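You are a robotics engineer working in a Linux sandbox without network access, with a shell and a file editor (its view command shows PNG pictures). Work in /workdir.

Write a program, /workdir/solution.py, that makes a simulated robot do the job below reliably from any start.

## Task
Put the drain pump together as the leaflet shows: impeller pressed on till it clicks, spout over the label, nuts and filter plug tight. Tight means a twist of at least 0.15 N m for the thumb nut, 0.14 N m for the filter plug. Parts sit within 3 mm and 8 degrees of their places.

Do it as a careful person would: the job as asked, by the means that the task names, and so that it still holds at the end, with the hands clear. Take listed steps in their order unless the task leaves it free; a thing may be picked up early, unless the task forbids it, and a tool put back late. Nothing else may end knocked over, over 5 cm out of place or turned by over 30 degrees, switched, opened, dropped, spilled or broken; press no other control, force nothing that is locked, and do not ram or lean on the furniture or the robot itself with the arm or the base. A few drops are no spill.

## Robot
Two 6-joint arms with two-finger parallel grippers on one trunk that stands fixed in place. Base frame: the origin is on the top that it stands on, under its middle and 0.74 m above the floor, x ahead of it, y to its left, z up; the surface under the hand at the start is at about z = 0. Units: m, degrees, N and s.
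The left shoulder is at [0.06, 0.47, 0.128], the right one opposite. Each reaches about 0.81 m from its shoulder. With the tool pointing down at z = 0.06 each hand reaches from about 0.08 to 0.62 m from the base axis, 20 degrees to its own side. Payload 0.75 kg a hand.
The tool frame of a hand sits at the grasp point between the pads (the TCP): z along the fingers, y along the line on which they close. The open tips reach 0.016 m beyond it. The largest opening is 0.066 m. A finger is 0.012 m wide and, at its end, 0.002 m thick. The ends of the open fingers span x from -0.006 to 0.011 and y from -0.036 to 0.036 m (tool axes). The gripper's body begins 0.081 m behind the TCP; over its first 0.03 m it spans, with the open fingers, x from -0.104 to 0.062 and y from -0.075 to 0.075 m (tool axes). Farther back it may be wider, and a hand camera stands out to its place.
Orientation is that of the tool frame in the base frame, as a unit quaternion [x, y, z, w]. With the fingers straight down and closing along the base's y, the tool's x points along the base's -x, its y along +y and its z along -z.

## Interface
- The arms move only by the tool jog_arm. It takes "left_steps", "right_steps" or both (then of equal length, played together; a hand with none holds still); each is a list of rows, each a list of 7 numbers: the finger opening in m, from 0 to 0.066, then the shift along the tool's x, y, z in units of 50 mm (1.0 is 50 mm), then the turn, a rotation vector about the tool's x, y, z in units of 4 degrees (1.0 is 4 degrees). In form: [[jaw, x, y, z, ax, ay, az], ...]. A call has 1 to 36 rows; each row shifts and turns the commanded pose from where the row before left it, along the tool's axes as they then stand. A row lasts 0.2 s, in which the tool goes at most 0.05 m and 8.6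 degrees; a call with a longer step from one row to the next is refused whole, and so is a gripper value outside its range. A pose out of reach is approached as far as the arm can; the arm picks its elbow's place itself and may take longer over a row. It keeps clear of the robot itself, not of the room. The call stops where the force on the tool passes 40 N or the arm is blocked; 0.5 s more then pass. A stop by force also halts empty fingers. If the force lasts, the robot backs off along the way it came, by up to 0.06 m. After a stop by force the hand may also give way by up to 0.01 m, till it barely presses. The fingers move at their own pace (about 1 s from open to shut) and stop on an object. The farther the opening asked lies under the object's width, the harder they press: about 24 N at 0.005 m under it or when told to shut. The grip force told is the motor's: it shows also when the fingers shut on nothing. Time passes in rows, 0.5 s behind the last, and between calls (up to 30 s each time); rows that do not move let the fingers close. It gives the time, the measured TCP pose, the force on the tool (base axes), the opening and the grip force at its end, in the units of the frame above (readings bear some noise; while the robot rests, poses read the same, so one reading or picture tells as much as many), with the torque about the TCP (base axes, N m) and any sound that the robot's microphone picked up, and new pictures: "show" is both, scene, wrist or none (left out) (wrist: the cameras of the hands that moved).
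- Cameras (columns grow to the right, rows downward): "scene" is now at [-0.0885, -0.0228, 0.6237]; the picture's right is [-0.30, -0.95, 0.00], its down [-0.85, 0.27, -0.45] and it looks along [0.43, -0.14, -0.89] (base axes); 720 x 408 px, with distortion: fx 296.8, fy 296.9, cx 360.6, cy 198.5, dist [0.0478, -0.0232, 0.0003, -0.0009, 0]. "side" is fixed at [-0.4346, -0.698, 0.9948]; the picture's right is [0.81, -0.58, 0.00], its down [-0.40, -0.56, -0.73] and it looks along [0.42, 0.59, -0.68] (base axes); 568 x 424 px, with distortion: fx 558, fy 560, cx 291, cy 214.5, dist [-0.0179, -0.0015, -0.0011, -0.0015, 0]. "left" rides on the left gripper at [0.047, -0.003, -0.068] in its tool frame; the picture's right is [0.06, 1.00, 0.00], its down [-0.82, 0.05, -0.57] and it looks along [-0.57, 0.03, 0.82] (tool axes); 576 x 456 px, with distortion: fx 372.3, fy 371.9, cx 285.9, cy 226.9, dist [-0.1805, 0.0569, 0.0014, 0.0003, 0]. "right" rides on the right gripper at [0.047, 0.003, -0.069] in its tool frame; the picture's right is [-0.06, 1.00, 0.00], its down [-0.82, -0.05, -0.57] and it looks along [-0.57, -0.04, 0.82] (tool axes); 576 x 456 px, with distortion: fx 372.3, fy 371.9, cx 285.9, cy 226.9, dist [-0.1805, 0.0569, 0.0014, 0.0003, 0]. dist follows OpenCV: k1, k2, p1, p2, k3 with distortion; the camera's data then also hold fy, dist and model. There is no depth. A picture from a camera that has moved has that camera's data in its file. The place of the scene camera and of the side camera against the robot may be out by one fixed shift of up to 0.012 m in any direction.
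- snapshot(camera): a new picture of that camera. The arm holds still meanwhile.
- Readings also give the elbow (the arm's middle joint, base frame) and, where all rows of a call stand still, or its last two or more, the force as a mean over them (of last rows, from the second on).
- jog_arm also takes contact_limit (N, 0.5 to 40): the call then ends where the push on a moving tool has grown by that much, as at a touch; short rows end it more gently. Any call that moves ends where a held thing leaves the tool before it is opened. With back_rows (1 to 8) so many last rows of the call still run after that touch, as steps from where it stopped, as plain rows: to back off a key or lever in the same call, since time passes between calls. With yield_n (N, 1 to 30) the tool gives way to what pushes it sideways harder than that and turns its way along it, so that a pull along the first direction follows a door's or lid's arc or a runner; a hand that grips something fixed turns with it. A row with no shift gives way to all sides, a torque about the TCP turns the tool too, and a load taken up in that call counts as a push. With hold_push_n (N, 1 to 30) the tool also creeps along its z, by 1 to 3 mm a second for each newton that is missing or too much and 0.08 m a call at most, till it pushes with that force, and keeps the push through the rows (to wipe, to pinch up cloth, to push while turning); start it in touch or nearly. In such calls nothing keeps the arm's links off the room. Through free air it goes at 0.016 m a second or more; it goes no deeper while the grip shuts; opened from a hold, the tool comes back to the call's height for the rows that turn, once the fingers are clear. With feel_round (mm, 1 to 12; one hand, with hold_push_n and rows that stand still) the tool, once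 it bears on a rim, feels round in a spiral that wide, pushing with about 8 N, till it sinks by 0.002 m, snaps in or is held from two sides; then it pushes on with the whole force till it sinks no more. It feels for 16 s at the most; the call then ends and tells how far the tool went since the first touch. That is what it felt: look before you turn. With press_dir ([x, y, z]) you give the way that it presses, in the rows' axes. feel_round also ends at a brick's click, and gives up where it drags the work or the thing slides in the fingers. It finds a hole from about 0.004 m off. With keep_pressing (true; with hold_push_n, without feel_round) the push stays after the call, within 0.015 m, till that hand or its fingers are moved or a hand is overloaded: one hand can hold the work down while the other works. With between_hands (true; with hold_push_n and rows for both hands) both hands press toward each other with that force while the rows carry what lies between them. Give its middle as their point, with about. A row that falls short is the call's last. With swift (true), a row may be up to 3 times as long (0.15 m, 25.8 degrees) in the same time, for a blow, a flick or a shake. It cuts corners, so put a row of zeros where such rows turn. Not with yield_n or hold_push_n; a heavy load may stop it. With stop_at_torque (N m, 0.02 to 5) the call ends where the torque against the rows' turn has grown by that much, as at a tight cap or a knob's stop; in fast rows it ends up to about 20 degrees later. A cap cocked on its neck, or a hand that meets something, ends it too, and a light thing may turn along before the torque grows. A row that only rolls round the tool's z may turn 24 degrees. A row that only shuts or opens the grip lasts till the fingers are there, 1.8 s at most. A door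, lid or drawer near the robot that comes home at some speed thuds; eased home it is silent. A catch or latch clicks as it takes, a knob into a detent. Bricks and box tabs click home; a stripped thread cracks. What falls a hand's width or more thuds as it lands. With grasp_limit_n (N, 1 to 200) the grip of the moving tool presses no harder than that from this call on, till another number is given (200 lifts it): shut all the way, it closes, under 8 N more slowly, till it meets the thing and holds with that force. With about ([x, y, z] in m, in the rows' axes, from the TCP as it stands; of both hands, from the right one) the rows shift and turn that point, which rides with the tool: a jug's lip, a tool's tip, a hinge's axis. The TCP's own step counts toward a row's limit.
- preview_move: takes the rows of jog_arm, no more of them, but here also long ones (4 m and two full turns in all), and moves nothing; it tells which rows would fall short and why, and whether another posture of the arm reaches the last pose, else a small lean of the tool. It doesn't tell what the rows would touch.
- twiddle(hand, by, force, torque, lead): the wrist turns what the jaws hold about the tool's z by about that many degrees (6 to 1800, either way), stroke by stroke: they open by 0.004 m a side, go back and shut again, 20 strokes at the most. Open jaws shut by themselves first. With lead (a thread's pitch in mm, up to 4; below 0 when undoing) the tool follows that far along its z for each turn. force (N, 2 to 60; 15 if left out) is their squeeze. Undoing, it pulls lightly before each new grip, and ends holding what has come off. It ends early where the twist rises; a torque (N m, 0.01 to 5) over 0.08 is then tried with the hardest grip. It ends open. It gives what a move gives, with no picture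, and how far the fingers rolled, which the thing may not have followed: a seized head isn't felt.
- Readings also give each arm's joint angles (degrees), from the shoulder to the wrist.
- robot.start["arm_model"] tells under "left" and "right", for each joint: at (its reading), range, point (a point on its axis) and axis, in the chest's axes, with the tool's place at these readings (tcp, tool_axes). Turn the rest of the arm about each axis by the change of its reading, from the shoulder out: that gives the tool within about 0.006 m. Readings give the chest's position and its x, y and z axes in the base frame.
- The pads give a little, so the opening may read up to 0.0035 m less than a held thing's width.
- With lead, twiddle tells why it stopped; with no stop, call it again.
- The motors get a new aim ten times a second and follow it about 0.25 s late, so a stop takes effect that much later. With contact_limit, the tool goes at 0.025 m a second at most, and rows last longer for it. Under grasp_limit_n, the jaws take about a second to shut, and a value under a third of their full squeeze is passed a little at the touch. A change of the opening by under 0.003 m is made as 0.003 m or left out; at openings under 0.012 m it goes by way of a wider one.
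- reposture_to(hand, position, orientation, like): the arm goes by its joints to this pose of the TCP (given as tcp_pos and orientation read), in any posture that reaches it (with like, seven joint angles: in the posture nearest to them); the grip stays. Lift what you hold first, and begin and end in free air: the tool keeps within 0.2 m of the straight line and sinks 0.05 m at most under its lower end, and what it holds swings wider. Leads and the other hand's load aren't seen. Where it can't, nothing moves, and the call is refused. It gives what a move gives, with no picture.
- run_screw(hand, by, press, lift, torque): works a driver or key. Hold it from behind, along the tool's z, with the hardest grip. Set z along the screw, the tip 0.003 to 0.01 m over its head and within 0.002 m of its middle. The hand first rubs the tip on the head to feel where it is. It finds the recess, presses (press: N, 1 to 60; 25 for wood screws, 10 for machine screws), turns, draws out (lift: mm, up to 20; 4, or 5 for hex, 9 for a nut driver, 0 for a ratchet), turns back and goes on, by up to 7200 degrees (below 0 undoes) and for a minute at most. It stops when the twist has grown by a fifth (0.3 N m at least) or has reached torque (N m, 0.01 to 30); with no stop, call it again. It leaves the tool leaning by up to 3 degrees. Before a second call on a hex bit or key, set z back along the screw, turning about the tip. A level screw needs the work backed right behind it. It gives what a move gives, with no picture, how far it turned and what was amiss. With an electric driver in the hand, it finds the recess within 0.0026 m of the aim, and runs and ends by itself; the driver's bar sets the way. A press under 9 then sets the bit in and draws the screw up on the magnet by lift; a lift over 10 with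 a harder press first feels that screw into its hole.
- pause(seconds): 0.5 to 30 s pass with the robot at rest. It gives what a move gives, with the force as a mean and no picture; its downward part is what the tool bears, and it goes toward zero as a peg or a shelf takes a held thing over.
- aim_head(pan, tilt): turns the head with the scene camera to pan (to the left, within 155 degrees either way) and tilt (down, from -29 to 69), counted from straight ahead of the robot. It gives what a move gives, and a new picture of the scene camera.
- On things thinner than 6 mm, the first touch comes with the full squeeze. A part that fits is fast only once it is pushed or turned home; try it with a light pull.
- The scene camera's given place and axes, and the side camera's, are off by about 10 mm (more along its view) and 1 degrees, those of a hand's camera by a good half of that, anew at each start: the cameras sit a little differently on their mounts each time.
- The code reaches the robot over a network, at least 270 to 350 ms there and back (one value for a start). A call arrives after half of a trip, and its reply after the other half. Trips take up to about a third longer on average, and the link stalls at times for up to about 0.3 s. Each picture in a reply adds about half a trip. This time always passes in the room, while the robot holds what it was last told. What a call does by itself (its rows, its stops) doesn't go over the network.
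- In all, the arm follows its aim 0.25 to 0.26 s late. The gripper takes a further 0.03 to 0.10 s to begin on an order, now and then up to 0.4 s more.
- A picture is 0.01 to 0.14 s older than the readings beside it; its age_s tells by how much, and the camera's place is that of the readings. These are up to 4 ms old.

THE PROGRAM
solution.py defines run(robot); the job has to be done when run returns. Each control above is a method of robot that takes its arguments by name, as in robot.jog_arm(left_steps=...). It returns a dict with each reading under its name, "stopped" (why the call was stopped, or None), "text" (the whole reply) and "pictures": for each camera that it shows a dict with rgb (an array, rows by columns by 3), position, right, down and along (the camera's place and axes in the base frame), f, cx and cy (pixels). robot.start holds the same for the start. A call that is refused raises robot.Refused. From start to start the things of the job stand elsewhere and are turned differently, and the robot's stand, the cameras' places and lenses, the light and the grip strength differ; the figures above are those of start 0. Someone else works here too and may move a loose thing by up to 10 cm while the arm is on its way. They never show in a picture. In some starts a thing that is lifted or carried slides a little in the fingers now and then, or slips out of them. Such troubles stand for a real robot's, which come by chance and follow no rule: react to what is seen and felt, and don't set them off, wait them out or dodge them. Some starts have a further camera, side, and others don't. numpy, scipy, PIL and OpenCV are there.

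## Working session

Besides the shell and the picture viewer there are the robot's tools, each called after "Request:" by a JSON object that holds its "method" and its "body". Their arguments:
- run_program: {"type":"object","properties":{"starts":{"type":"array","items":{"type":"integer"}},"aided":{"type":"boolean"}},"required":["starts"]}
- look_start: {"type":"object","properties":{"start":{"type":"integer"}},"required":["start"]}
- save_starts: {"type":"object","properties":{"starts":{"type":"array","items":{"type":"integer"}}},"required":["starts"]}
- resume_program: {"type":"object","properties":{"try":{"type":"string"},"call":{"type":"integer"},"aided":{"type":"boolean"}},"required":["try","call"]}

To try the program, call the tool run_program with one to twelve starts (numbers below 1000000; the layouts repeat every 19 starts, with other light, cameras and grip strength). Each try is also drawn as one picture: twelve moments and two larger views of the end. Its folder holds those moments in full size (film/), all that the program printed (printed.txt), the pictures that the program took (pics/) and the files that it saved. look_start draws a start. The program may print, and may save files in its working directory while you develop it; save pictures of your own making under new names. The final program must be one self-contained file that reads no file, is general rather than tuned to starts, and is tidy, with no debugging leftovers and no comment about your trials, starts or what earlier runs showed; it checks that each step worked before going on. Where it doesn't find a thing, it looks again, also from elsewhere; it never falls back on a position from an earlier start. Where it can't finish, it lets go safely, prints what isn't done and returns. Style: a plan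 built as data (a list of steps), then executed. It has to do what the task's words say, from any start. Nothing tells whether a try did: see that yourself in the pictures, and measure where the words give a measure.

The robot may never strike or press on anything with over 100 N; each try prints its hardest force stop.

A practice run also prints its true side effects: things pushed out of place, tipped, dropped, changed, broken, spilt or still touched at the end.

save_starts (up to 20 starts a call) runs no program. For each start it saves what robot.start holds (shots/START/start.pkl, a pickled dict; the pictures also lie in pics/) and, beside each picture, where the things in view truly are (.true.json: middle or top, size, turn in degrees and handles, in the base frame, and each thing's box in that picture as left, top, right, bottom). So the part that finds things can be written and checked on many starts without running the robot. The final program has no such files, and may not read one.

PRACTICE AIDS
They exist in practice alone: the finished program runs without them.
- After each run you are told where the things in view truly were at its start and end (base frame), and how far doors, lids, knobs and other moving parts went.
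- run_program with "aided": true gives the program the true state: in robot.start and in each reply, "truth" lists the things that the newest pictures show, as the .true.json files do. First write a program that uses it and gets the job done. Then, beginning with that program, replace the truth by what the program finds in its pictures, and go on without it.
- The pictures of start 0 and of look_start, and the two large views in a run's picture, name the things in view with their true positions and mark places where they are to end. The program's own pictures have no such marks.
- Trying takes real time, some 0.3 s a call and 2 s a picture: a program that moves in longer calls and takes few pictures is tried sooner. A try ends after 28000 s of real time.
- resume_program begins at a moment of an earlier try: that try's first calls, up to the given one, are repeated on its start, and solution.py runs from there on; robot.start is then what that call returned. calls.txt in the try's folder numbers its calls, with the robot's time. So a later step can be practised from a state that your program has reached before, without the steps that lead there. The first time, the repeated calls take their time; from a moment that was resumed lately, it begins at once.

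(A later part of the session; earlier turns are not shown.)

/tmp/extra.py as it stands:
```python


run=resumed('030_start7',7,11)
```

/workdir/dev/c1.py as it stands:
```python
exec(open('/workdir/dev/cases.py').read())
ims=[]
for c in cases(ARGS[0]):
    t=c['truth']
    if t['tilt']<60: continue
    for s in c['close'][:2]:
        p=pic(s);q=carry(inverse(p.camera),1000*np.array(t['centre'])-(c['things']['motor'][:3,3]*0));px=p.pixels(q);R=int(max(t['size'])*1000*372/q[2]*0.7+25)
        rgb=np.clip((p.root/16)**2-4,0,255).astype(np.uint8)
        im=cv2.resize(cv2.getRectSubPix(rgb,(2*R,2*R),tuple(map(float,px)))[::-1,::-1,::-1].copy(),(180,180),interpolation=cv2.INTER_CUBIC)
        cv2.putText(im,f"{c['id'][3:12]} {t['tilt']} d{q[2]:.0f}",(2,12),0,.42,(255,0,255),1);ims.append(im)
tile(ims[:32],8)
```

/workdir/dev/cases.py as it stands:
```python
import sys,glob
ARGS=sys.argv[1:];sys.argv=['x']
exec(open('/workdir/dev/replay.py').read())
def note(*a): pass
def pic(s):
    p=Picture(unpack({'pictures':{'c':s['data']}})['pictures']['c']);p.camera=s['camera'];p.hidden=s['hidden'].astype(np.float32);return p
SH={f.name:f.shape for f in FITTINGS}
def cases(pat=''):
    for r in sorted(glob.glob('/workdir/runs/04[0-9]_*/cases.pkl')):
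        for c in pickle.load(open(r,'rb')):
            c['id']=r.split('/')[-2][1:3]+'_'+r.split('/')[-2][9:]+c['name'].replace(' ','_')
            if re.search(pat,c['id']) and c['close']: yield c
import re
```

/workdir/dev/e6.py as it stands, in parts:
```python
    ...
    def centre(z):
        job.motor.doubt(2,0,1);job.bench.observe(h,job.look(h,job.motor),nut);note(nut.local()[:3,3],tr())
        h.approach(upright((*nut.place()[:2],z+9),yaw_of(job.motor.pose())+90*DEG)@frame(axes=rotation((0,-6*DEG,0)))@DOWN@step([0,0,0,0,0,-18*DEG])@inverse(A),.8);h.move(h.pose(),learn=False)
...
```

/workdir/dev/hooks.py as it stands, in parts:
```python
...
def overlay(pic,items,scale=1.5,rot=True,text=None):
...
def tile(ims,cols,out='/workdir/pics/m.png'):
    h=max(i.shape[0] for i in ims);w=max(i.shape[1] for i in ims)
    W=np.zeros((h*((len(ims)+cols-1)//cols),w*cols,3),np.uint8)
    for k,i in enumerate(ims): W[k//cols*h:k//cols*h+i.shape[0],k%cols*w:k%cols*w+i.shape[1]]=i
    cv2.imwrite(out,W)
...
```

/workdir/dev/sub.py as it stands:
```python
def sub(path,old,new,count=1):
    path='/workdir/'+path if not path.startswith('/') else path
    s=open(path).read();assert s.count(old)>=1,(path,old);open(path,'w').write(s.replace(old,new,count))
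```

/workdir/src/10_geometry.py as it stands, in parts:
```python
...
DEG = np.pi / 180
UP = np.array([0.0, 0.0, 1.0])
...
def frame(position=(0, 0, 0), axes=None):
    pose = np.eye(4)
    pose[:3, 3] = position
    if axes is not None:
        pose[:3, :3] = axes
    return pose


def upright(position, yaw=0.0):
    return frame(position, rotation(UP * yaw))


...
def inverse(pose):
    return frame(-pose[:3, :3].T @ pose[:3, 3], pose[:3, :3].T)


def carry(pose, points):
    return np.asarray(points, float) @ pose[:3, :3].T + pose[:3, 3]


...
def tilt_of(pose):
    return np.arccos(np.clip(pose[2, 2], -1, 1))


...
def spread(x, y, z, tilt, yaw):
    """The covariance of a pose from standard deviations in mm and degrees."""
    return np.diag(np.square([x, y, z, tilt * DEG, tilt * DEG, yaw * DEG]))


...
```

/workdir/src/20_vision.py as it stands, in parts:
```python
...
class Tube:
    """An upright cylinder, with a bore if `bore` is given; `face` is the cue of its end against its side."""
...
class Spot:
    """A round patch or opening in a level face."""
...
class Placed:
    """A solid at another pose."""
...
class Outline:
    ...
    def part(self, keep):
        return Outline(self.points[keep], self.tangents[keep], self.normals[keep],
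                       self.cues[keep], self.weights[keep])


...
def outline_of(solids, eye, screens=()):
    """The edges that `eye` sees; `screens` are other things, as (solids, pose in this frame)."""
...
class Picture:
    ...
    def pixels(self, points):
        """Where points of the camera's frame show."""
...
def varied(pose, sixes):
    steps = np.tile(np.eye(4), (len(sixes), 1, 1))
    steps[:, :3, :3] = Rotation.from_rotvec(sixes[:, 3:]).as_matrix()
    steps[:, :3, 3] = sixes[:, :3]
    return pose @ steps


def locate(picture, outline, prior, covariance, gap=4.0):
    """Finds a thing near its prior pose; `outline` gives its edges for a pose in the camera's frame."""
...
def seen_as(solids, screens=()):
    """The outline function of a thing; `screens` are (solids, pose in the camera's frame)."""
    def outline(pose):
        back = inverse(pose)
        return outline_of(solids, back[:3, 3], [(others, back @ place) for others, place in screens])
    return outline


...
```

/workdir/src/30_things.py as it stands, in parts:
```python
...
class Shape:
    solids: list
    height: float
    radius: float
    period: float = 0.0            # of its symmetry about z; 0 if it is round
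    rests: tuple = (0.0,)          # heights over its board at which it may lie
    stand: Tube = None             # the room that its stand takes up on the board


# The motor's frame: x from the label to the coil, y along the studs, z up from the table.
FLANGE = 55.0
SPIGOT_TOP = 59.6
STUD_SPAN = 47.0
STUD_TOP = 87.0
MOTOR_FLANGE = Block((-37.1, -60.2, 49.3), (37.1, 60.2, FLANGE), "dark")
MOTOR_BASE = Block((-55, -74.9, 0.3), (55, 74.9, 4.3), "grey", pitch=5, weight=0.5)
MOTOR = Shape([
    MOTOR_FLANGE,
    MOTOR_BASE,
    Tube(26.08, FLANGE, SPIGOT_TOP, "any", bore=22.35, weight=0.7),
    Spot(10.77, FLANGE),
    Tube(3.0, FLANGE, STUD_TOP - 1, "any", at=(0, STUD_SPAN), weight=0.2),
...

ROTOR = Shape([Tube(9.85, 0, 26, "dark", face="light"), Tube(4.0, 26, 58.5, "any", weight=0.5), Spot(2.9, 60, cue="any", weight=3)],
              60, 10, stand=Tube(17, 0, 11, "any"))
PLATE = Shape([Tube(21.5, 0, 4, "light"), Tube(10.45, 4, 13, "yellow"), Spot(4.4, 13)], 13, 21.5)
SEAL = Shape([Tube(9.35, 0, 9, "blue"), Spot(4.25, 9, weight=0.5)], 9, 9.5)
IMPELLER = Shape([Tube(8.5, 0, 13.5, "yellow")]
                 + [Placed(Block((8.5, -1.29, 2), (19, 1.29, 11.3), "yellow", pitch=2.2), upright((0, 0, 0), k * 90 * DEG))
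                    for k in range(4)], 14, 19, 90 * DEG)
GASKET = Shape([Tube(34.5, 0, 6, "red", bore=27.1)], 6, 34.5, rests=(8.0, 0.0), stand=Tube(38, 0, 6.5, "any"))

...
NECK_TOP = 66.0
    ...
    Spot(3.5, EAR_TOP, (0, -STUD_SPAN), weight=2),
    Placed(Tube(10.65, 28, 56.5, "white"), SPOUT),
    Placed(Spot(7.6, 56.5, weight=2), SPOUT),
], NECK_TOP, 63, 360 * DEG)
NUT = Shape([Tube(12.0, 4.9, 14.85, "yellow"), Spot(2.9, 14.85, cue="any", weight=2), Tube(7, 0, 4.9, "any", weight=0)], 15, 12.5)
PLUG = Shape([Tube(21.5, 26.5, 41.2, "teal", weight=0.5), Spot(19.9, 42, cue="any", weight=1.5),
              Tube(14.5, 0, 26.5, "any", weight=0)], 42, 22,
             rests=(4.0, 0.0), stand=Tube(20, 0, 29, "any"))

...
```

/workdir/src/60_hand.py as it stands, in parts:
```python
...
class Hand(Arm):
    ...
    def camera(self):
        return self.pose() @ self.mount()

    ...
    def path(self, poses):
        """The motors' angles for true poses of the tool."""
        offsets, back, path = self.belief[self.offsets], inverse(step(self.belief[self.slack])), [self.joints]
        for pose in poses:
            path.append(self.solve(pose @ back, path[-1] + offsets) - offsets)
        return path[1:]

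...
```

View /workdir/pics/m.png

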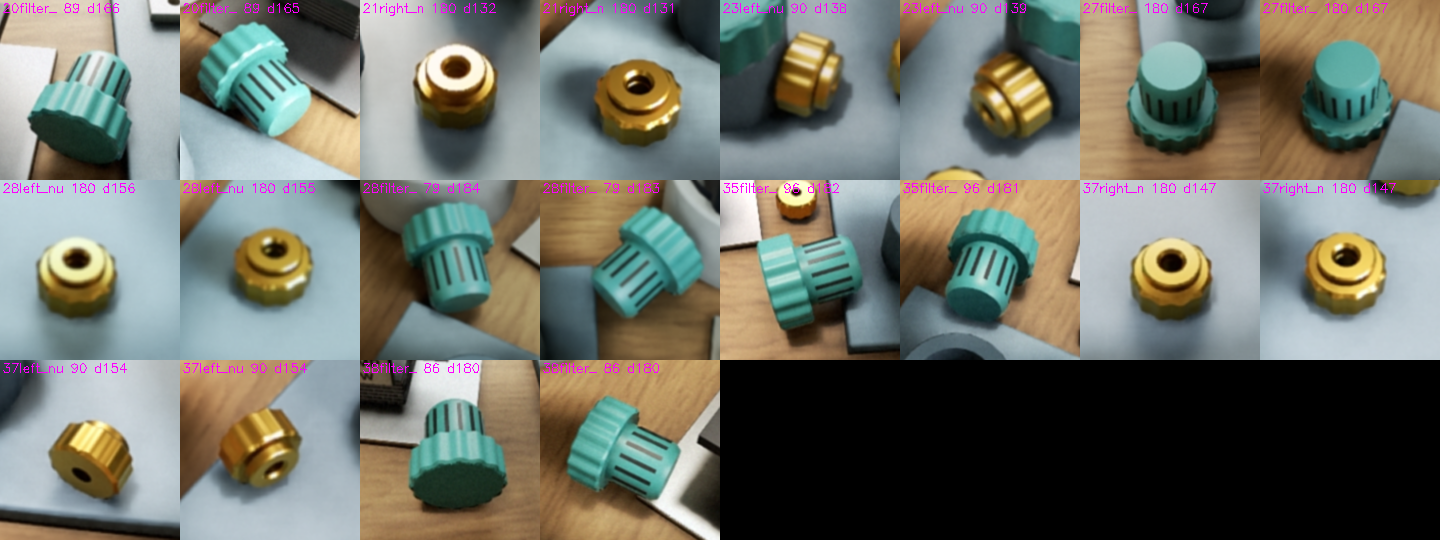

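```bash
cd /workdir
python3 - <<'E'
exec(open('/workdir/dev/sub.py').read())
t='src/30_things.py'
sub(t,'''    stand: Tube = None             # the room that its stand takes up on the board
''','''    stand: Tube = None             # the room that its stand takes up on the board
    tint: str = "any"              # the cue by which it stands out from afar
    reversible: bool = False       # whether it is the same either way up

    def middle(self):
        return self.height / 2 * UP

    def size(self):
        return (self.radius ** 2 * self.height / 2) ** (1 / 3)


UNDERSIDE = frame(axes=np.diag([1.0, -1.0, -1.0]))
''')
sub(t,'60, 10, stand=Tube(17, 0, 11, "any"))','60, 10, stand=Tube(17, 0, 11, "any"), tint="dark")')
sub(t,'Spot(4.4, 13)], 13, 21.5)','Spot(4.4, 13), Placed(Spot(4.4, 0), UNDERSIDE)],\n              13, 21.5, tint="white")')
sub(t,'Spot(4.25, 9, weight=0.5)], 9, 9.5)','Spot(4.25, 9, weight=0.5), Placed(Spot(4.25, 0, weight=0.5), UNDERSIDE)],\n             9, 9.5, tint="blue", reversible=True)')
sub(t,'14, 19, 90 * DEG)','14, 19, 90 * DEG, tint="yellow", reversible=True)')
sub(t,'stand=Tube(38, 0, 6.5, "any"))','stand=Tube(38, 0, 6.5, "any"),\n               tint="red", reversible=True)')
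sub(t,'], NECK_TOP, 63, 360 * DEG)','], NECK_TOP, 63, 360 * DEG, tint="white")')
sub(t,'Tube(7, 0, 4.9, "any", weight=0)], 15, 12.5)','Tube(8.7, 0, 4.9, "yellow"),\n             Placed(Spot(2.9, 0, weight=2), UNDERSIDE)], 15, 12.5, tint="yellow")')
sub(t,'Tube(14.5, 0, 26.5, "any", weight=0)], 42, 22,\n             rests=(4.0, 0.0), stand=Tube(20, 0, 29, "any"))','Tube(14.0, 0, 26.5, "teal", weight=0.5)], 42, 22,\n             rests=(4.0, 0.0), stand=Tube(20, 0, 29, "any"), tint="teal")')
open('src/20_vision.py','a').write('''

def attitudes(shape):
    """Axes for all the ways in which a shape may lie."""
    count = 70 if shape.period else 130
    for k in range(count // 2 + 4 if shape.reversible else count):
        tilt, bearing = np.arccos(1 - 2 * k / (count - 1)), 2.39996 * k
        for spin in np.arange(0, shape.period or 1e-6, 26 * DEG):
            yield Rotation.from_euler("ZYZ", (bearing, tilt, spin)).as_matrix()


def tumble(views, shape, centre, play):
    """Finds how a shape lies within `play` of a centre. `views` are pictures, each with its outline function.
    Gives the mean score and the pose."""
    random, rough = np.random.default_rng(1), []
    shifts = random.uniform(-play, play, (120 * len(views), 3))
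    for axes in attitudes(shape):
        poses, scores = np.tile(frame(centre - axes @ shape.middle(), axes), (len(shifts), 1, 1)), 0
        poses[:, :3, 3] += shifts
        for picture, _ in views[:2]:
            back = inverse(picture.camera)
            edges = outline_of(shape.solids, carry(inverse(poses[0]), picture.camera[:3, 3]))
            gap = 0.22 * shape.size() * picture.focal[0] / np.linalg.norm(carry(back, centre))
            scores = scores + picture.scores(edges.part(random.permutation(len(edges.points))[:70]), back @ poses, gap)
        rough.append((scores.max(), poses[scores.argmax()]))
    starts = []
    for _, pose in sorted(rough, key=lambda entry: -entry[0]):
        unlike = [np.abs((pose - other)[:3, 0 if shape.period else 2:3]).max() > 0.45 for other in starts]
        if len(starts) < 7 and all(unlike):
            starts.append(pose)
    return max((fit_all(views, shape, pose) for pose in starts), key=lambda entry: entry[0])


def fit_all(views, shape, pose):
    """Pulls a pose onto the edges of several pictures, round by round."""
    pivot = frame(shape.middle())
    lever = np.eye(6)
    lever[:3, 3:] = np.cross(np.eye(3), shape.middle())
    for across, tilt in ((0.2 * shape.size(), 10), (0.08 * shape.size(), 4)):
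        covariance, scores = lever @ spread(across, across, across, tilt, tilt if shape.period else 0.1) @ lever.T, []
        for picture, outline in views:
            match = locate(picture, outline, inverse(picture.camera) @ pose, covariance, 3)
            covariance = np.linalg.inv(np.linalg.inv(covariance) + match.information) + spread(0.8, 0.8, 0.8, 1, 0.1)
            pose = picture.camera @ match.pose
            scores.append(match.score)
    return np.mean(scores), pose
''')
sub('src/20_vision.py','    pivot = frame(shape.middle())\n','')
E
cat > dev/c2.py <<'E'
exec(open('/workdir/dev/cases.py').read())
ims=[];rng=np.random.default_rng(0)
for c in list(cases(ARGS[0]))[int(ARGS[1])::int(ARGS[2])]:
    t=c['truth'];sh=SH[c['name']];t0=time.time()
    if len(ARGS)>3 and t['tilt']<int(ARGS[3]): continue
    others=[(SH.get(n,MOTOR).solids,p) for n,p in c['things'].items() if 'board' not in n]+[([SH[n].stand],frame((*f[:2],11))) for n,f in c['firsts'].items() if f is not None and SH[n].stand]
    views=[]
    tc=1000*np.array(t['centre'])+OFF(c) if 'OFF' in globals() else 1000*np.array(t['centre'])
    for s in c['close']:
        p=pic(s);views.append((p,seen_as(sh.solids,[(a,inverse(p.camera)@b) for a,b in others if np.linalg.norm((b[:3,3]-tc)[:2])<120])))
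    # the belief's frame is some mm off the true one: centre on the motor
    rec=c.get('motor_true')
    score,pose=tumble(views,sh,tc+c.get('shift',0),0.45*sh.size())
    mid=carry(pose,sh.middle())
    print(c['id'],len(views),'true',t['tilt'],'est',round(tilt_of(pose)/DEG),'score %.2f'%score,(mid-tc-c.get('shift',0)).round(),'%.0fs'%(time.time()-t0),flush=True)
    p,o=views[0];q=inverse(p.camera)@pose;im=overlay(p,[(o(q),q)],1,False);px=p.pixels(carry(q,sh.middle()));R=int(sh.size()*372/q[2,3]*1.6+15)
    im=cv2.resize(cv2.getRectSubPix(im,(2*R,2*R),tuple(map(float,px)))[::-1,::-1].copy(),(180,180));cv2.putText(im,c['id'][3:14],(2,12),0,.42,(255,0,255),1);ims.append(im)
tile(ims[:32],8,f'/workdir/pics/m{ARGS[1]}.png')
E
python3 - <<'E'
exec(open('/workdir/dev/sub.py').read())
sub('dev/cases.py',"        for c in pickle.load(open(r,'rb')):\n","""        log=open(r.replace('cases.pkl','film.txt')).read() if 0 else ''
        M=[t for t in pickle.load(open(r.replace('cases','rec'),'rb'))[0]['truth'] if t['name']=='pump motor'][0] if not os.path.exists(r+'.m') else pickle.load(open(r+'.m','rb'))
        pickle.dump(M,open(r+'.m','wb'))
        for c in pickle.load(open(r,'rb')):
            c['shift']=(c['things']['motor'][:3,3]-1000*np.array(M['centre']))*(1,1,0)
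""")
E
export OMP_NUM_THREADS=1; (python3 dev/c2.py 'nut|plug' 0 2 > /tmp/a0 2>&1 & python3 dev/c2.py 'nut|plug' 1 2 > /tmp/a1 2>&1; wait); cat /tmp/a0 /tmp/a1 | cut -c1-120
```

```text
40_20filter_plug 3 true 89 est 89 score 0.57 [ 1.  1. -1.] 8s
40_21left_nut 3 true 0 est 1 score 0.62 [ 0. -2.  0.] 7s
40_23left_nut 3 true 90 est 95 score 0.49 [-0.  2. -1.] 7s
40_27left_nut 3 true 0 est 6 score 0.63 [ 0. -1.  1.] 7s
40_28right_nut 3 true 0 est 6 score 0.69 [-2. -0. -1.] 7s
40_28filter_plug 2 true 79 est 77 score 0.54 [-1.  0. -0.] 6s
40_30left_nut 3 true 0 est 4 score 0.66 [-0. -1. -1.] 7s
40_35left_nut 3 true 0 est 1 score 0.70 [-1. -1. -1.] 6s
40_37right_nut 3 true 180 est 178 score 0.62 [ 0. -1. -2.] 6s
40_38right_nut 3 true 0 est 4 score 0.67 [ 1. -3. -1.] 6s
40_21right_nut 3 true 180 est 177 score 0.60 [ 1. -1. -2.] 7s
40_21filter_plug 3 true 0 est 0 score 0.61 [ 0.  0. -1.] 8s
40_27right_nut 3 true 0 est 6 score 0.69 [ 3. -1. -1.] 6s
40_27filter_plug 3 true 180 est 175 score 0.45 [ 2. -2. -1.] 8s
40_28left_nut 3 true 180 est 177 score 0.62 [-1. -0. -3.] 7s
40_30right_nut 3 true 0 est 116 score 0.26 [ 0. -3.  5.] 7s
40_35right_nut 3 true 0 est 0 score 0.72 [-0. -1. -1.] 6s
40_35filter_plug 3 true 96 est 94 score 0.54 [ 1.  1. -1.] 8s
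40_37left_nut 3 true 90 est 92 score 0.65 [ 0. -2. -1.] 7s
40_38filter_plug 3 true 86 est 85 score 0.69 [ 1. -2. -1.] 8s
```

```bash
cd /workdir && python3 -c "
import cv2,numpy as np
a,b=cv2.imread('pics/m0.png'),cv2.imread('pics/m1.png');cv2.imwrite('pics/m.png',np.vstack([a,b]))"; export OMP_NUM_THREADS=1; (python3 dev/c2.py 'rotor|plate|seal|imp|hous' 0 2 > /tmp/a0 2>&1 & python3 dev/c2.py 'rotor|plate|seal|imp|hous' 1 2 > /tmp/a1 2>&1; wait); cat /tmp/a0 /tmp/a1 | cut -c4-120 | sed -E 's/ true//; s/ score//; s/ +/ /g' | sort -k1.3 | paste - - | column -t -s$'\t'
```

```text
bash: column: command not found
```

View /workdir/pics/m.png

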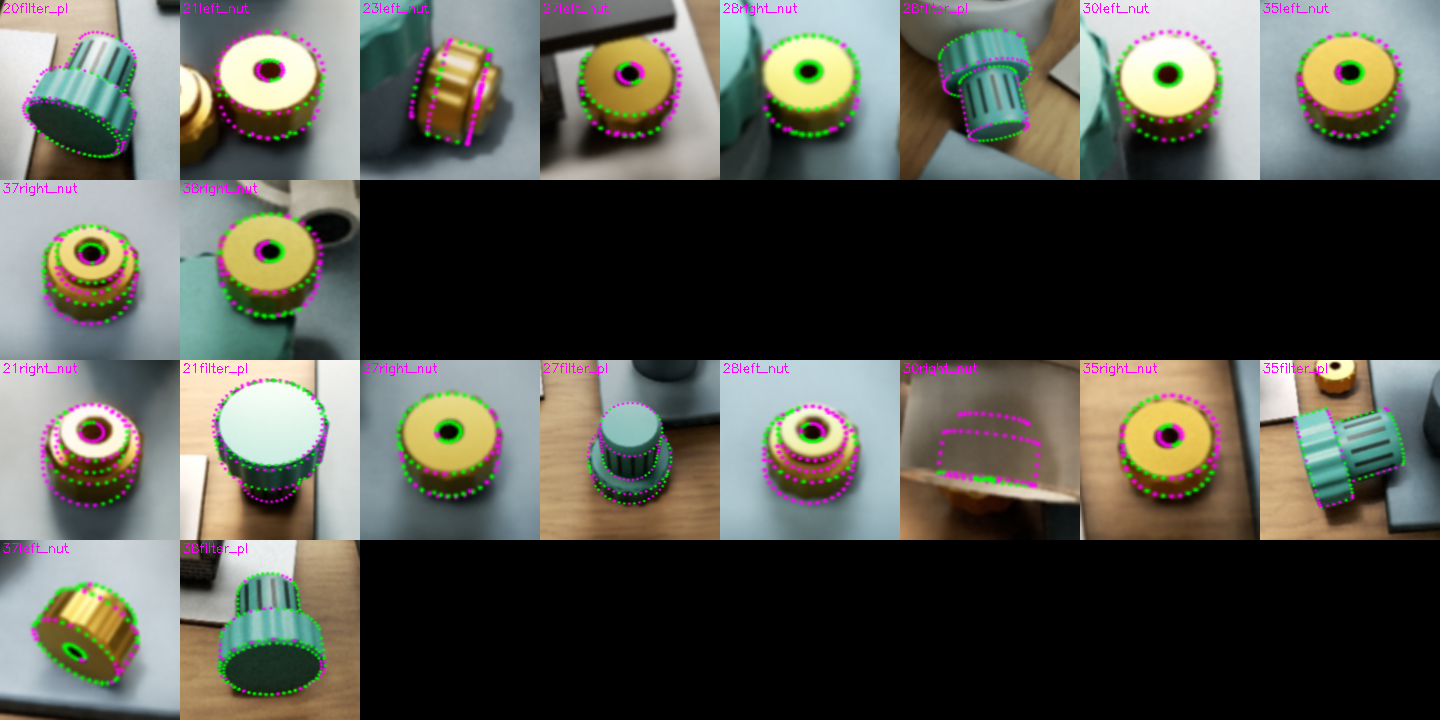

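```bash
cd /workdir && cat /tmp/a0 /tmp/a1 | cut -c4-120 | sed -E 's/ true//; s/ score//; s/ +/ /g' | sort -k1.3 | paste - - ; python3 -c "
import cv2,numpy as np
a,b=cv2.imread('pics/m0.png'),cv2.imread('pics/m1.png');cv2.imwrite('pics/m.png',np.vstack([a,b]))"
```

```text
37bearing_plate 3 0 est 1 0.83 [-2. 1. -1.] 7s	25bearing_plate 3 19 est 19 0.82 [-6. 1. -0.] 6s
30bearing_plate 3 23 est 24 0.82 [-1. 1. 0.] 7s	23bearing_plate 3 29 est 29 0.81 [2. 0. 0.] 6s
35bearing_plate 3 30 est 30 0.83 [-6. -0. 0.] 6s	21bearing_plate 3 37 est 37 0.82 [ 1. -1. -0.] 8s
28housing 3 0 est 0 0.70 [ 9. -3. 0.] 40s	20housing 3 0 est 1 0.34 [12. -1. 2.] 42s
37housing 3 0 est 1 0.45 [ 9. -3. 1.] 42s	27housing 3 0 est 1 0.47 [12. 1. 1.] 38s
38housing 3 0 est 1 0.52 [12. -1. 1.] 40s	35housing 3 0 est 142 0.37 [ 10. 6. -15.] 38s
21housing 3 0 est 2 0.23 [ 4. 32. 1.] 41s	23housing 3 114 est 163 0.21 [ 5. 19. -13.] 43s
30housing 3 27 est 117 0.33 [ 11. 10. -13.] 38s	25housing 3 30 est 116 0.21 [-13. 10. 7.] 38s
37rotor 3 0 est 1 0.61 [-0. 0. -1.] 7s	28rotor 3 0 est 1 0.65 [-1. -0. -2.] 7s
27rotor 3 0 est 2 0.50 [ 0. 1. -0.] 7s	20rotor 3 0 est 2 0.65 [-5. 2. -1.] 7s
30rotor 3 109 est 57 0.29 [-7. -2. -3.] 7s	25rotor 3 81 est 59 0.30 [-5. -1. 6.] 7s
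23rotor 3 89 est 88 0.40 [ 2. -1. -2.] 8s	38rotor 3 89 est 96 0.37 [ 2. -3. -7.] 7s
35rotor 3 90 est 87 0.44 [-2. -2. -4.] 7s	21rotor 3 90 est 88 0.63 [-2. 0. -0.] 6s
35seal 3 0 est 2 0.87 [-4. 0. -1.] 4s	21seal 3 0 est 3 0.69 [ 1. 0. -1.] 4s
```

```bash
cd /workdir && python3 - <<'E'
exec(open('/workdir/dev/sub.py').read())
sub('src/20_vision.py','''            match = locate(picture, outline, inverse(picture.camera) @ pose, covariance, 3)
''','''            seen = inverse(picture.camera) @ pose
            match = locate(picture, outline, seen, covariance, max(3, 0.5 * across * picture.focal[0] / seen[2, 3]))
''')
sub('dev/c2.py',"    p,o=views[0];q=","    for p,o in views:\n     q=")
sub('dev/c2.py',"    im=cv2.resize(cv2.getRect","     im=cv2.resize(cv2.getRect")
sub('dev/c2.py',"R=int(sh.size()*372/q[2,3]*1.6+15)","R=int(max(sh.radius,sh.height/2)*372/q[2,3]*1.2+15)")
sub('dev/c2.py',"tile(ims[:32],8,","tile(ims[:36],9,")
E
export OMP_NUM_THREADS=1; (python3 dev/c2.py '(30|25|38|23|35)rotor|(20|23|25|30)hous' 0 2 > /tmp/a0 2>&1 & python3 dev/c2.py '(30|25|38|23|35)rotor|(20|23|25|30)hous' 1 2 > /tmp/a1 2>&1; wait); cat /tmp/a0 /tmp/a1;  python3 -c "
import cv2,numpy as np
a,b=cv2.imread('pics/m0.png'),cv2.imread('pics/m1.png');cv2.imwrite('pics/m.png',np.vstack([a,b]))"
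```

```text
40_20housing 3 true 0 est 1 score 0.34 [12. -1.  2.] 39s
40_23housing 3 true 114 est 119 score 0.24 [ 8. 11.  5.] 38s
40_25housing 3 true 30 est 136 score 0.23 [ 17.  15. -33.] 41s
40_30housing 3 true 27 est 120 score 0.31 [ 11.  13. -18.] 39s
40_38rotor 3 true 89 est 100 score 0.34 [ 5.  0. -9.] 7s
Traceback (most recent call last):
  File "/workdir/dev/c2.py", line 3, in <module>
    for c in list(cases(ARGS[0]))[int(ARGS[1])::int(ARGS[2])]:
             ~~~~^^^^^^^^^^^^^^^^
  File "<string>", line 11, in cases
EOFError: Ran out of inputTraceback (most recent call last):
  File "<string>", line 3, in <module>
    a,b=cv2.imread('pics/m0.png'),cv2.imread('pics/m1.png');cv2.imwrite('pics/m.png',np.vstack([a,b]))
                                                                                     ~~~~~~~~~^^^^^^^
    return _nx.concatenate(arrs, 0, dtype=dtype, casting=casting)
           ~~~~~~~~~~~~~~~^^^^^^^^^^^^^^^^^^^^^^^^^^^^^^^^^^^^^^^
ValueError: all the input array dimensions except for the concatenation axis must match exactly, but along dimension 1, the array at index 0 has size 1620 and the array at index 1 has size 1440
```

View /workdir/pics/m.png

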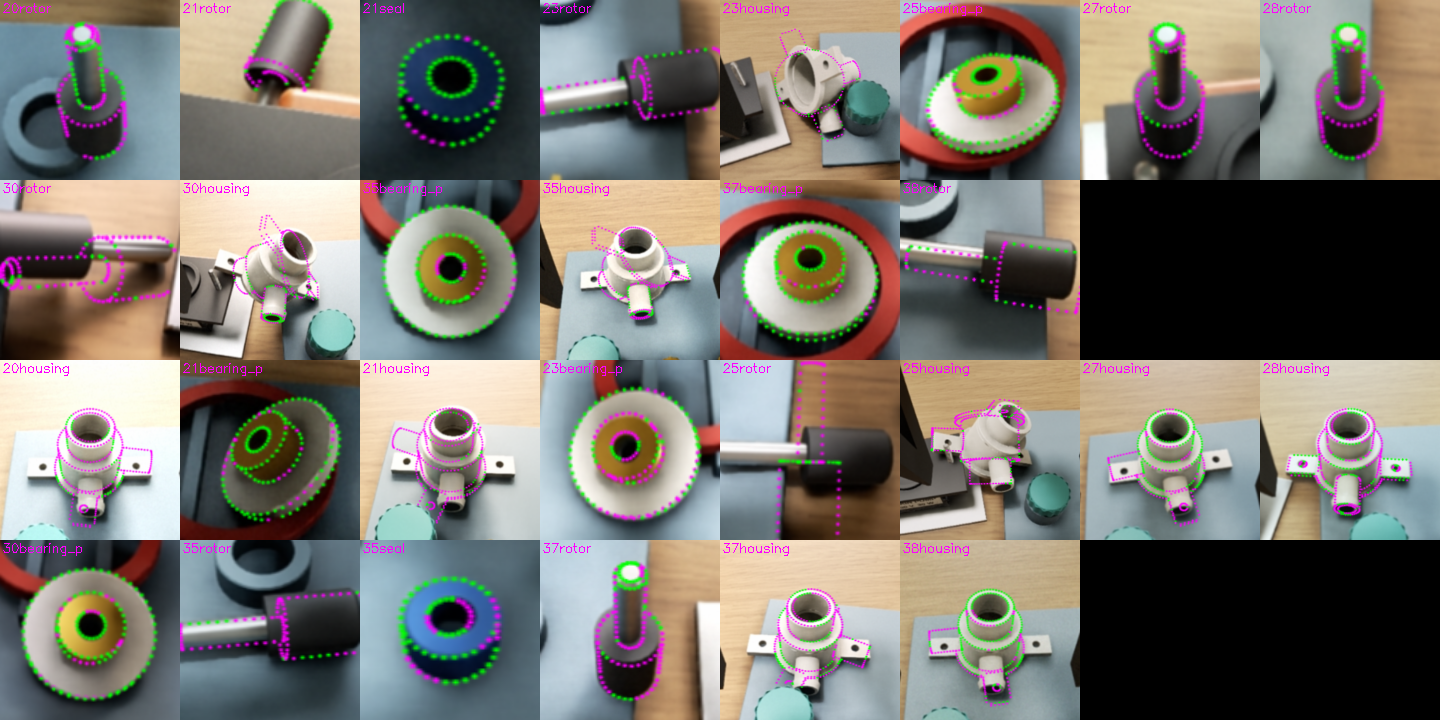

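```bash
cd /workdir && python3 - <<'E'
exec(open('/workdir/dev/sub.py').read())
sub('dev/cases.py',"        pickle.dump(M,open(r+'.m','wb'))\n","        if not os.path.exists(r+'.m'): pickle.dump(M,open(r+'.m','wb'))\n")
s=open('src/20_vision.py').read()
a=s.index('def tumble(');b=s.index('def fit_all(')
s=s[:a]+'''def tumble(views, shape, centre, play):
    """Finds how a shape lies within `play` of a centre. `views` are pictures, each with its outline function.
    Gives the mean score and the pose."""
    random, pivot = np.random.default_rng(1), frame(shape.middle())

    def best_near(pose, sixes, blur):
        poses, scores = varied(pose @ pivot, sixes) @ inverse(pivot), 0
        for picture, _ in views:
            back = inverse(picture.camera)
            edges = outline_of(shape.solids, carry(inverse(pose), picture.camera[:3, 3]))
            edges = edges.part(slice(None, None, len(edges.points) // 100 + 1))
            scores = scores + picture.scores(edges, back @ poses, max(blur * picture.focal[0] / carry(back, centre)[2], 2))
        return scores.max(), poses[scores.argmax()]

    poses = [frame(centre, axes) @ inverse(pivot) for axes in attitudes(shape)]
    for shift, turn, blur, keep in ((play / 2, 3, 0.22, 70), (0.1 * shape.size(), 9, 0.15, 35),
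                                    (0.06 * shape.size(), 6, 0.1, 20), (0.03 * shape.size(), 3, 0.06, 20)):
        sixes = random.normal(size=(100 * len(views), 6)) @ np.sqrt(spread(shift, shift, shift, turn, turn * bool(shape.period)))
        sixes[0] = 0
        ranked = sorted((best_near(pose, sixes, blur * shape.size()) for pose in poses), key=lambda entry: -entry[0])
        poses = [pose for _, pose in ranked[:keep]]
    starts = []
    for pose in poses:
        if len(starts) < 4 and all(np.abs((pose - other)[:3, 0 if shape.period else 2:3]).max() > 0.45 for other in starts):
            starts.append(pose)
    return max((fit_all(views, shape, pose) for pose in starts), key=lambda entry: entry[0])


'''+s[b:]
s=s.replace('((0.2 * shape.size(), 10), (0.08 * shape.size(), 4))','((1 + 0.08 * shape.size(), 6), (1.5, 3))')
s=s.replace('''            seen = inverse(picture.camera) @ pose
            match = locate(picture, outline, seen, covariance, max(3, 0.5 * across * picture.focal[0] / seen[2, 3]))
''','''            match = locate(picture, outline, inverse(picture.camera) @ pose, covariance, 3)
''')
open('src/20_vision.py','w').write(s)
t='src/30_things.py'
sub(t,'Tube(9.85, 0, 26, "dark", face="light"), Tube(4.0, 26, 58.5','Tube(9.85, 0, 30, "dark", face="light"), Tube(4.0, 30, 58.5')
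sub(t,'''    Placed(Tube(10.65''','''    Placed(Spot(26, -2), UNDERSIDE),
    Placed(Spot(3.5, -2, (0, STUD_SPAN), weight=2), UNDERSIDE),
    Placed(Spot(3.5, -2, (0, -STUD_SPAN), weight=2), UNDERSIDE),
    Placed(Tube(10.65''')
sub('dev/c2.py',"    print(c['id']","    pickle.dump(pose,open(f\"/tmp/pose_{c['id']}.pkl\",'wb'))\n    print(c['id']")
sub('dev/c2.py',"    for p,o in views:\n","    for p,o in views[:2]:\n")
E
rm runs/040*/*.m; python3 dev/c1.py xx 2>/dev/null; export OMP_NUM_THREADS=1; (python3 dev/c2.py 'rotor|(20|21|23|25|30|35)hous' 0 2 > /tmp/a0 2>&1 & python3 dev/c2.py 'rotor|(20|21|23|25|30|35)hous' 1 2 > /tmp/a1 2>&1; wait); cat /tmp/a0 /tmp/a1 | cut -c4-120 | sed -E 's/ true//; s/ score//; s/ +/ /g' | sort -k1.3 | paste - - ;  python3 -c "
import cv2,numpy as np
a,b=cv2.imread('pics/m0.png'),cv2.imread('pics/m1.png');cv2.imwrite('pics/m.png',np.vstack([a,b]))"
```

```text
20housing 3 0 est 1 0.65 [12. -1. 2.] 66s	35housing 3 0 est 1 0.74 [10. -1. 1.] 69s
21housing 3 0 est 12 0.16 [17. -2. 7.] 69s	23housing 3 114 est 115 0.52 [9. 2. 5.] 68s
30housing 3 27 est 27 0.65 [ 9. -3. 1.] 68s	25housing 3 30 est 30 0.74 [ 9. -1. -0.] 67s
27rotor 3 0 est 1 0.51 [-1. 1. -1.] 8s	28rotor 3 0 est 1 0.68 [-1. -0. -3.] 9s
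20rotor 3 0 est 1 0.71 [-5. 2. -3.] 8s	37rotor 3 0 est 2 0.63 [-0. 1. -2.] 8s
30rotor 3 109 est 109 0.49 [-0. -2. -2.] 8s	25rotor 3 81 est 83 0.45 [-2. 0. -2.] 9s
23rotor 3 89 est 87 0.45 [ 2. -1. -2.] 8s	38rotor 3 89 est 90 0.54 [ 3. -1. -4.] 8s
21rotor 3 90 est 91 0.69 [-2. -0. -2.] 7s	35rotor 3 90 est 97 0.43 [-1. -3. -8.] 9s
```

```bash
cd /workdir && ls src dev && wc -l src/* && cat build.py
```

```text
dev:
an2.py
arm0.py
b_finger.py
b_left.py
b_motor.py
b_motor2.py
b_right.py
b_right2.py
c1.py
c2.py
cases.py
common.py
e1.py
e10.py
e11.py
e12.py
e13.py
e2.py
e3.py
e4.py
e5.py
e6.py
e7.py
e8.py
e9.py
first.py
fitshape.py
hooks.py
kdata.pkl
kfit.py
lead.py
left_fit.pkl
motor_fit.pkl
plot.py
q1.py
q2.py
q3.py
q4.py
q5.py
q6.py
q7.py
q8.py
r.py
replay.py
right_poses.pkl
rp.py
st.py
sub.py
t1.py
t_finger.py
t_scene.py
v1.py
v2.py
v3.py
vis0.py

src:
10_geometry.py
20_vision.py
30_things.py
40_filter.py
50_arm.py
60_hand.py
70_bench.py
80_job.py
   92 src/10_geometry.py
  430 src/20_vision.py
  135 src/30_things.py
   55 src/40_filter.py
  155 src/50_arm.py
  157 src/60_hand.py
  231 src/70_bench.py
  618 src/80_job.py
 1873 total
"""build.py [dev [extra.py ...]] -> solution.py"""
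import glob,sys,re
dev=len(sys.argv)>1
text=''.join(open(f).read() for f in sorted(glob.glob('/workdir/src/*.py')))
if dev:
    text+='\n'+open('/workdir/dev/hooks.py').read()+''.join(open(f).read() for f in sys.argv[2:])+'\nrun=recorded(run)\n'
else:
    text=''.join(l for l in text.splitlines(True) if not l.rstrip().endswith('# dev'))
compile(text,'solution.py','exec')
open('/workdir/solution.py','w').write(text);print(len(text.splitlines()),'lines')
```

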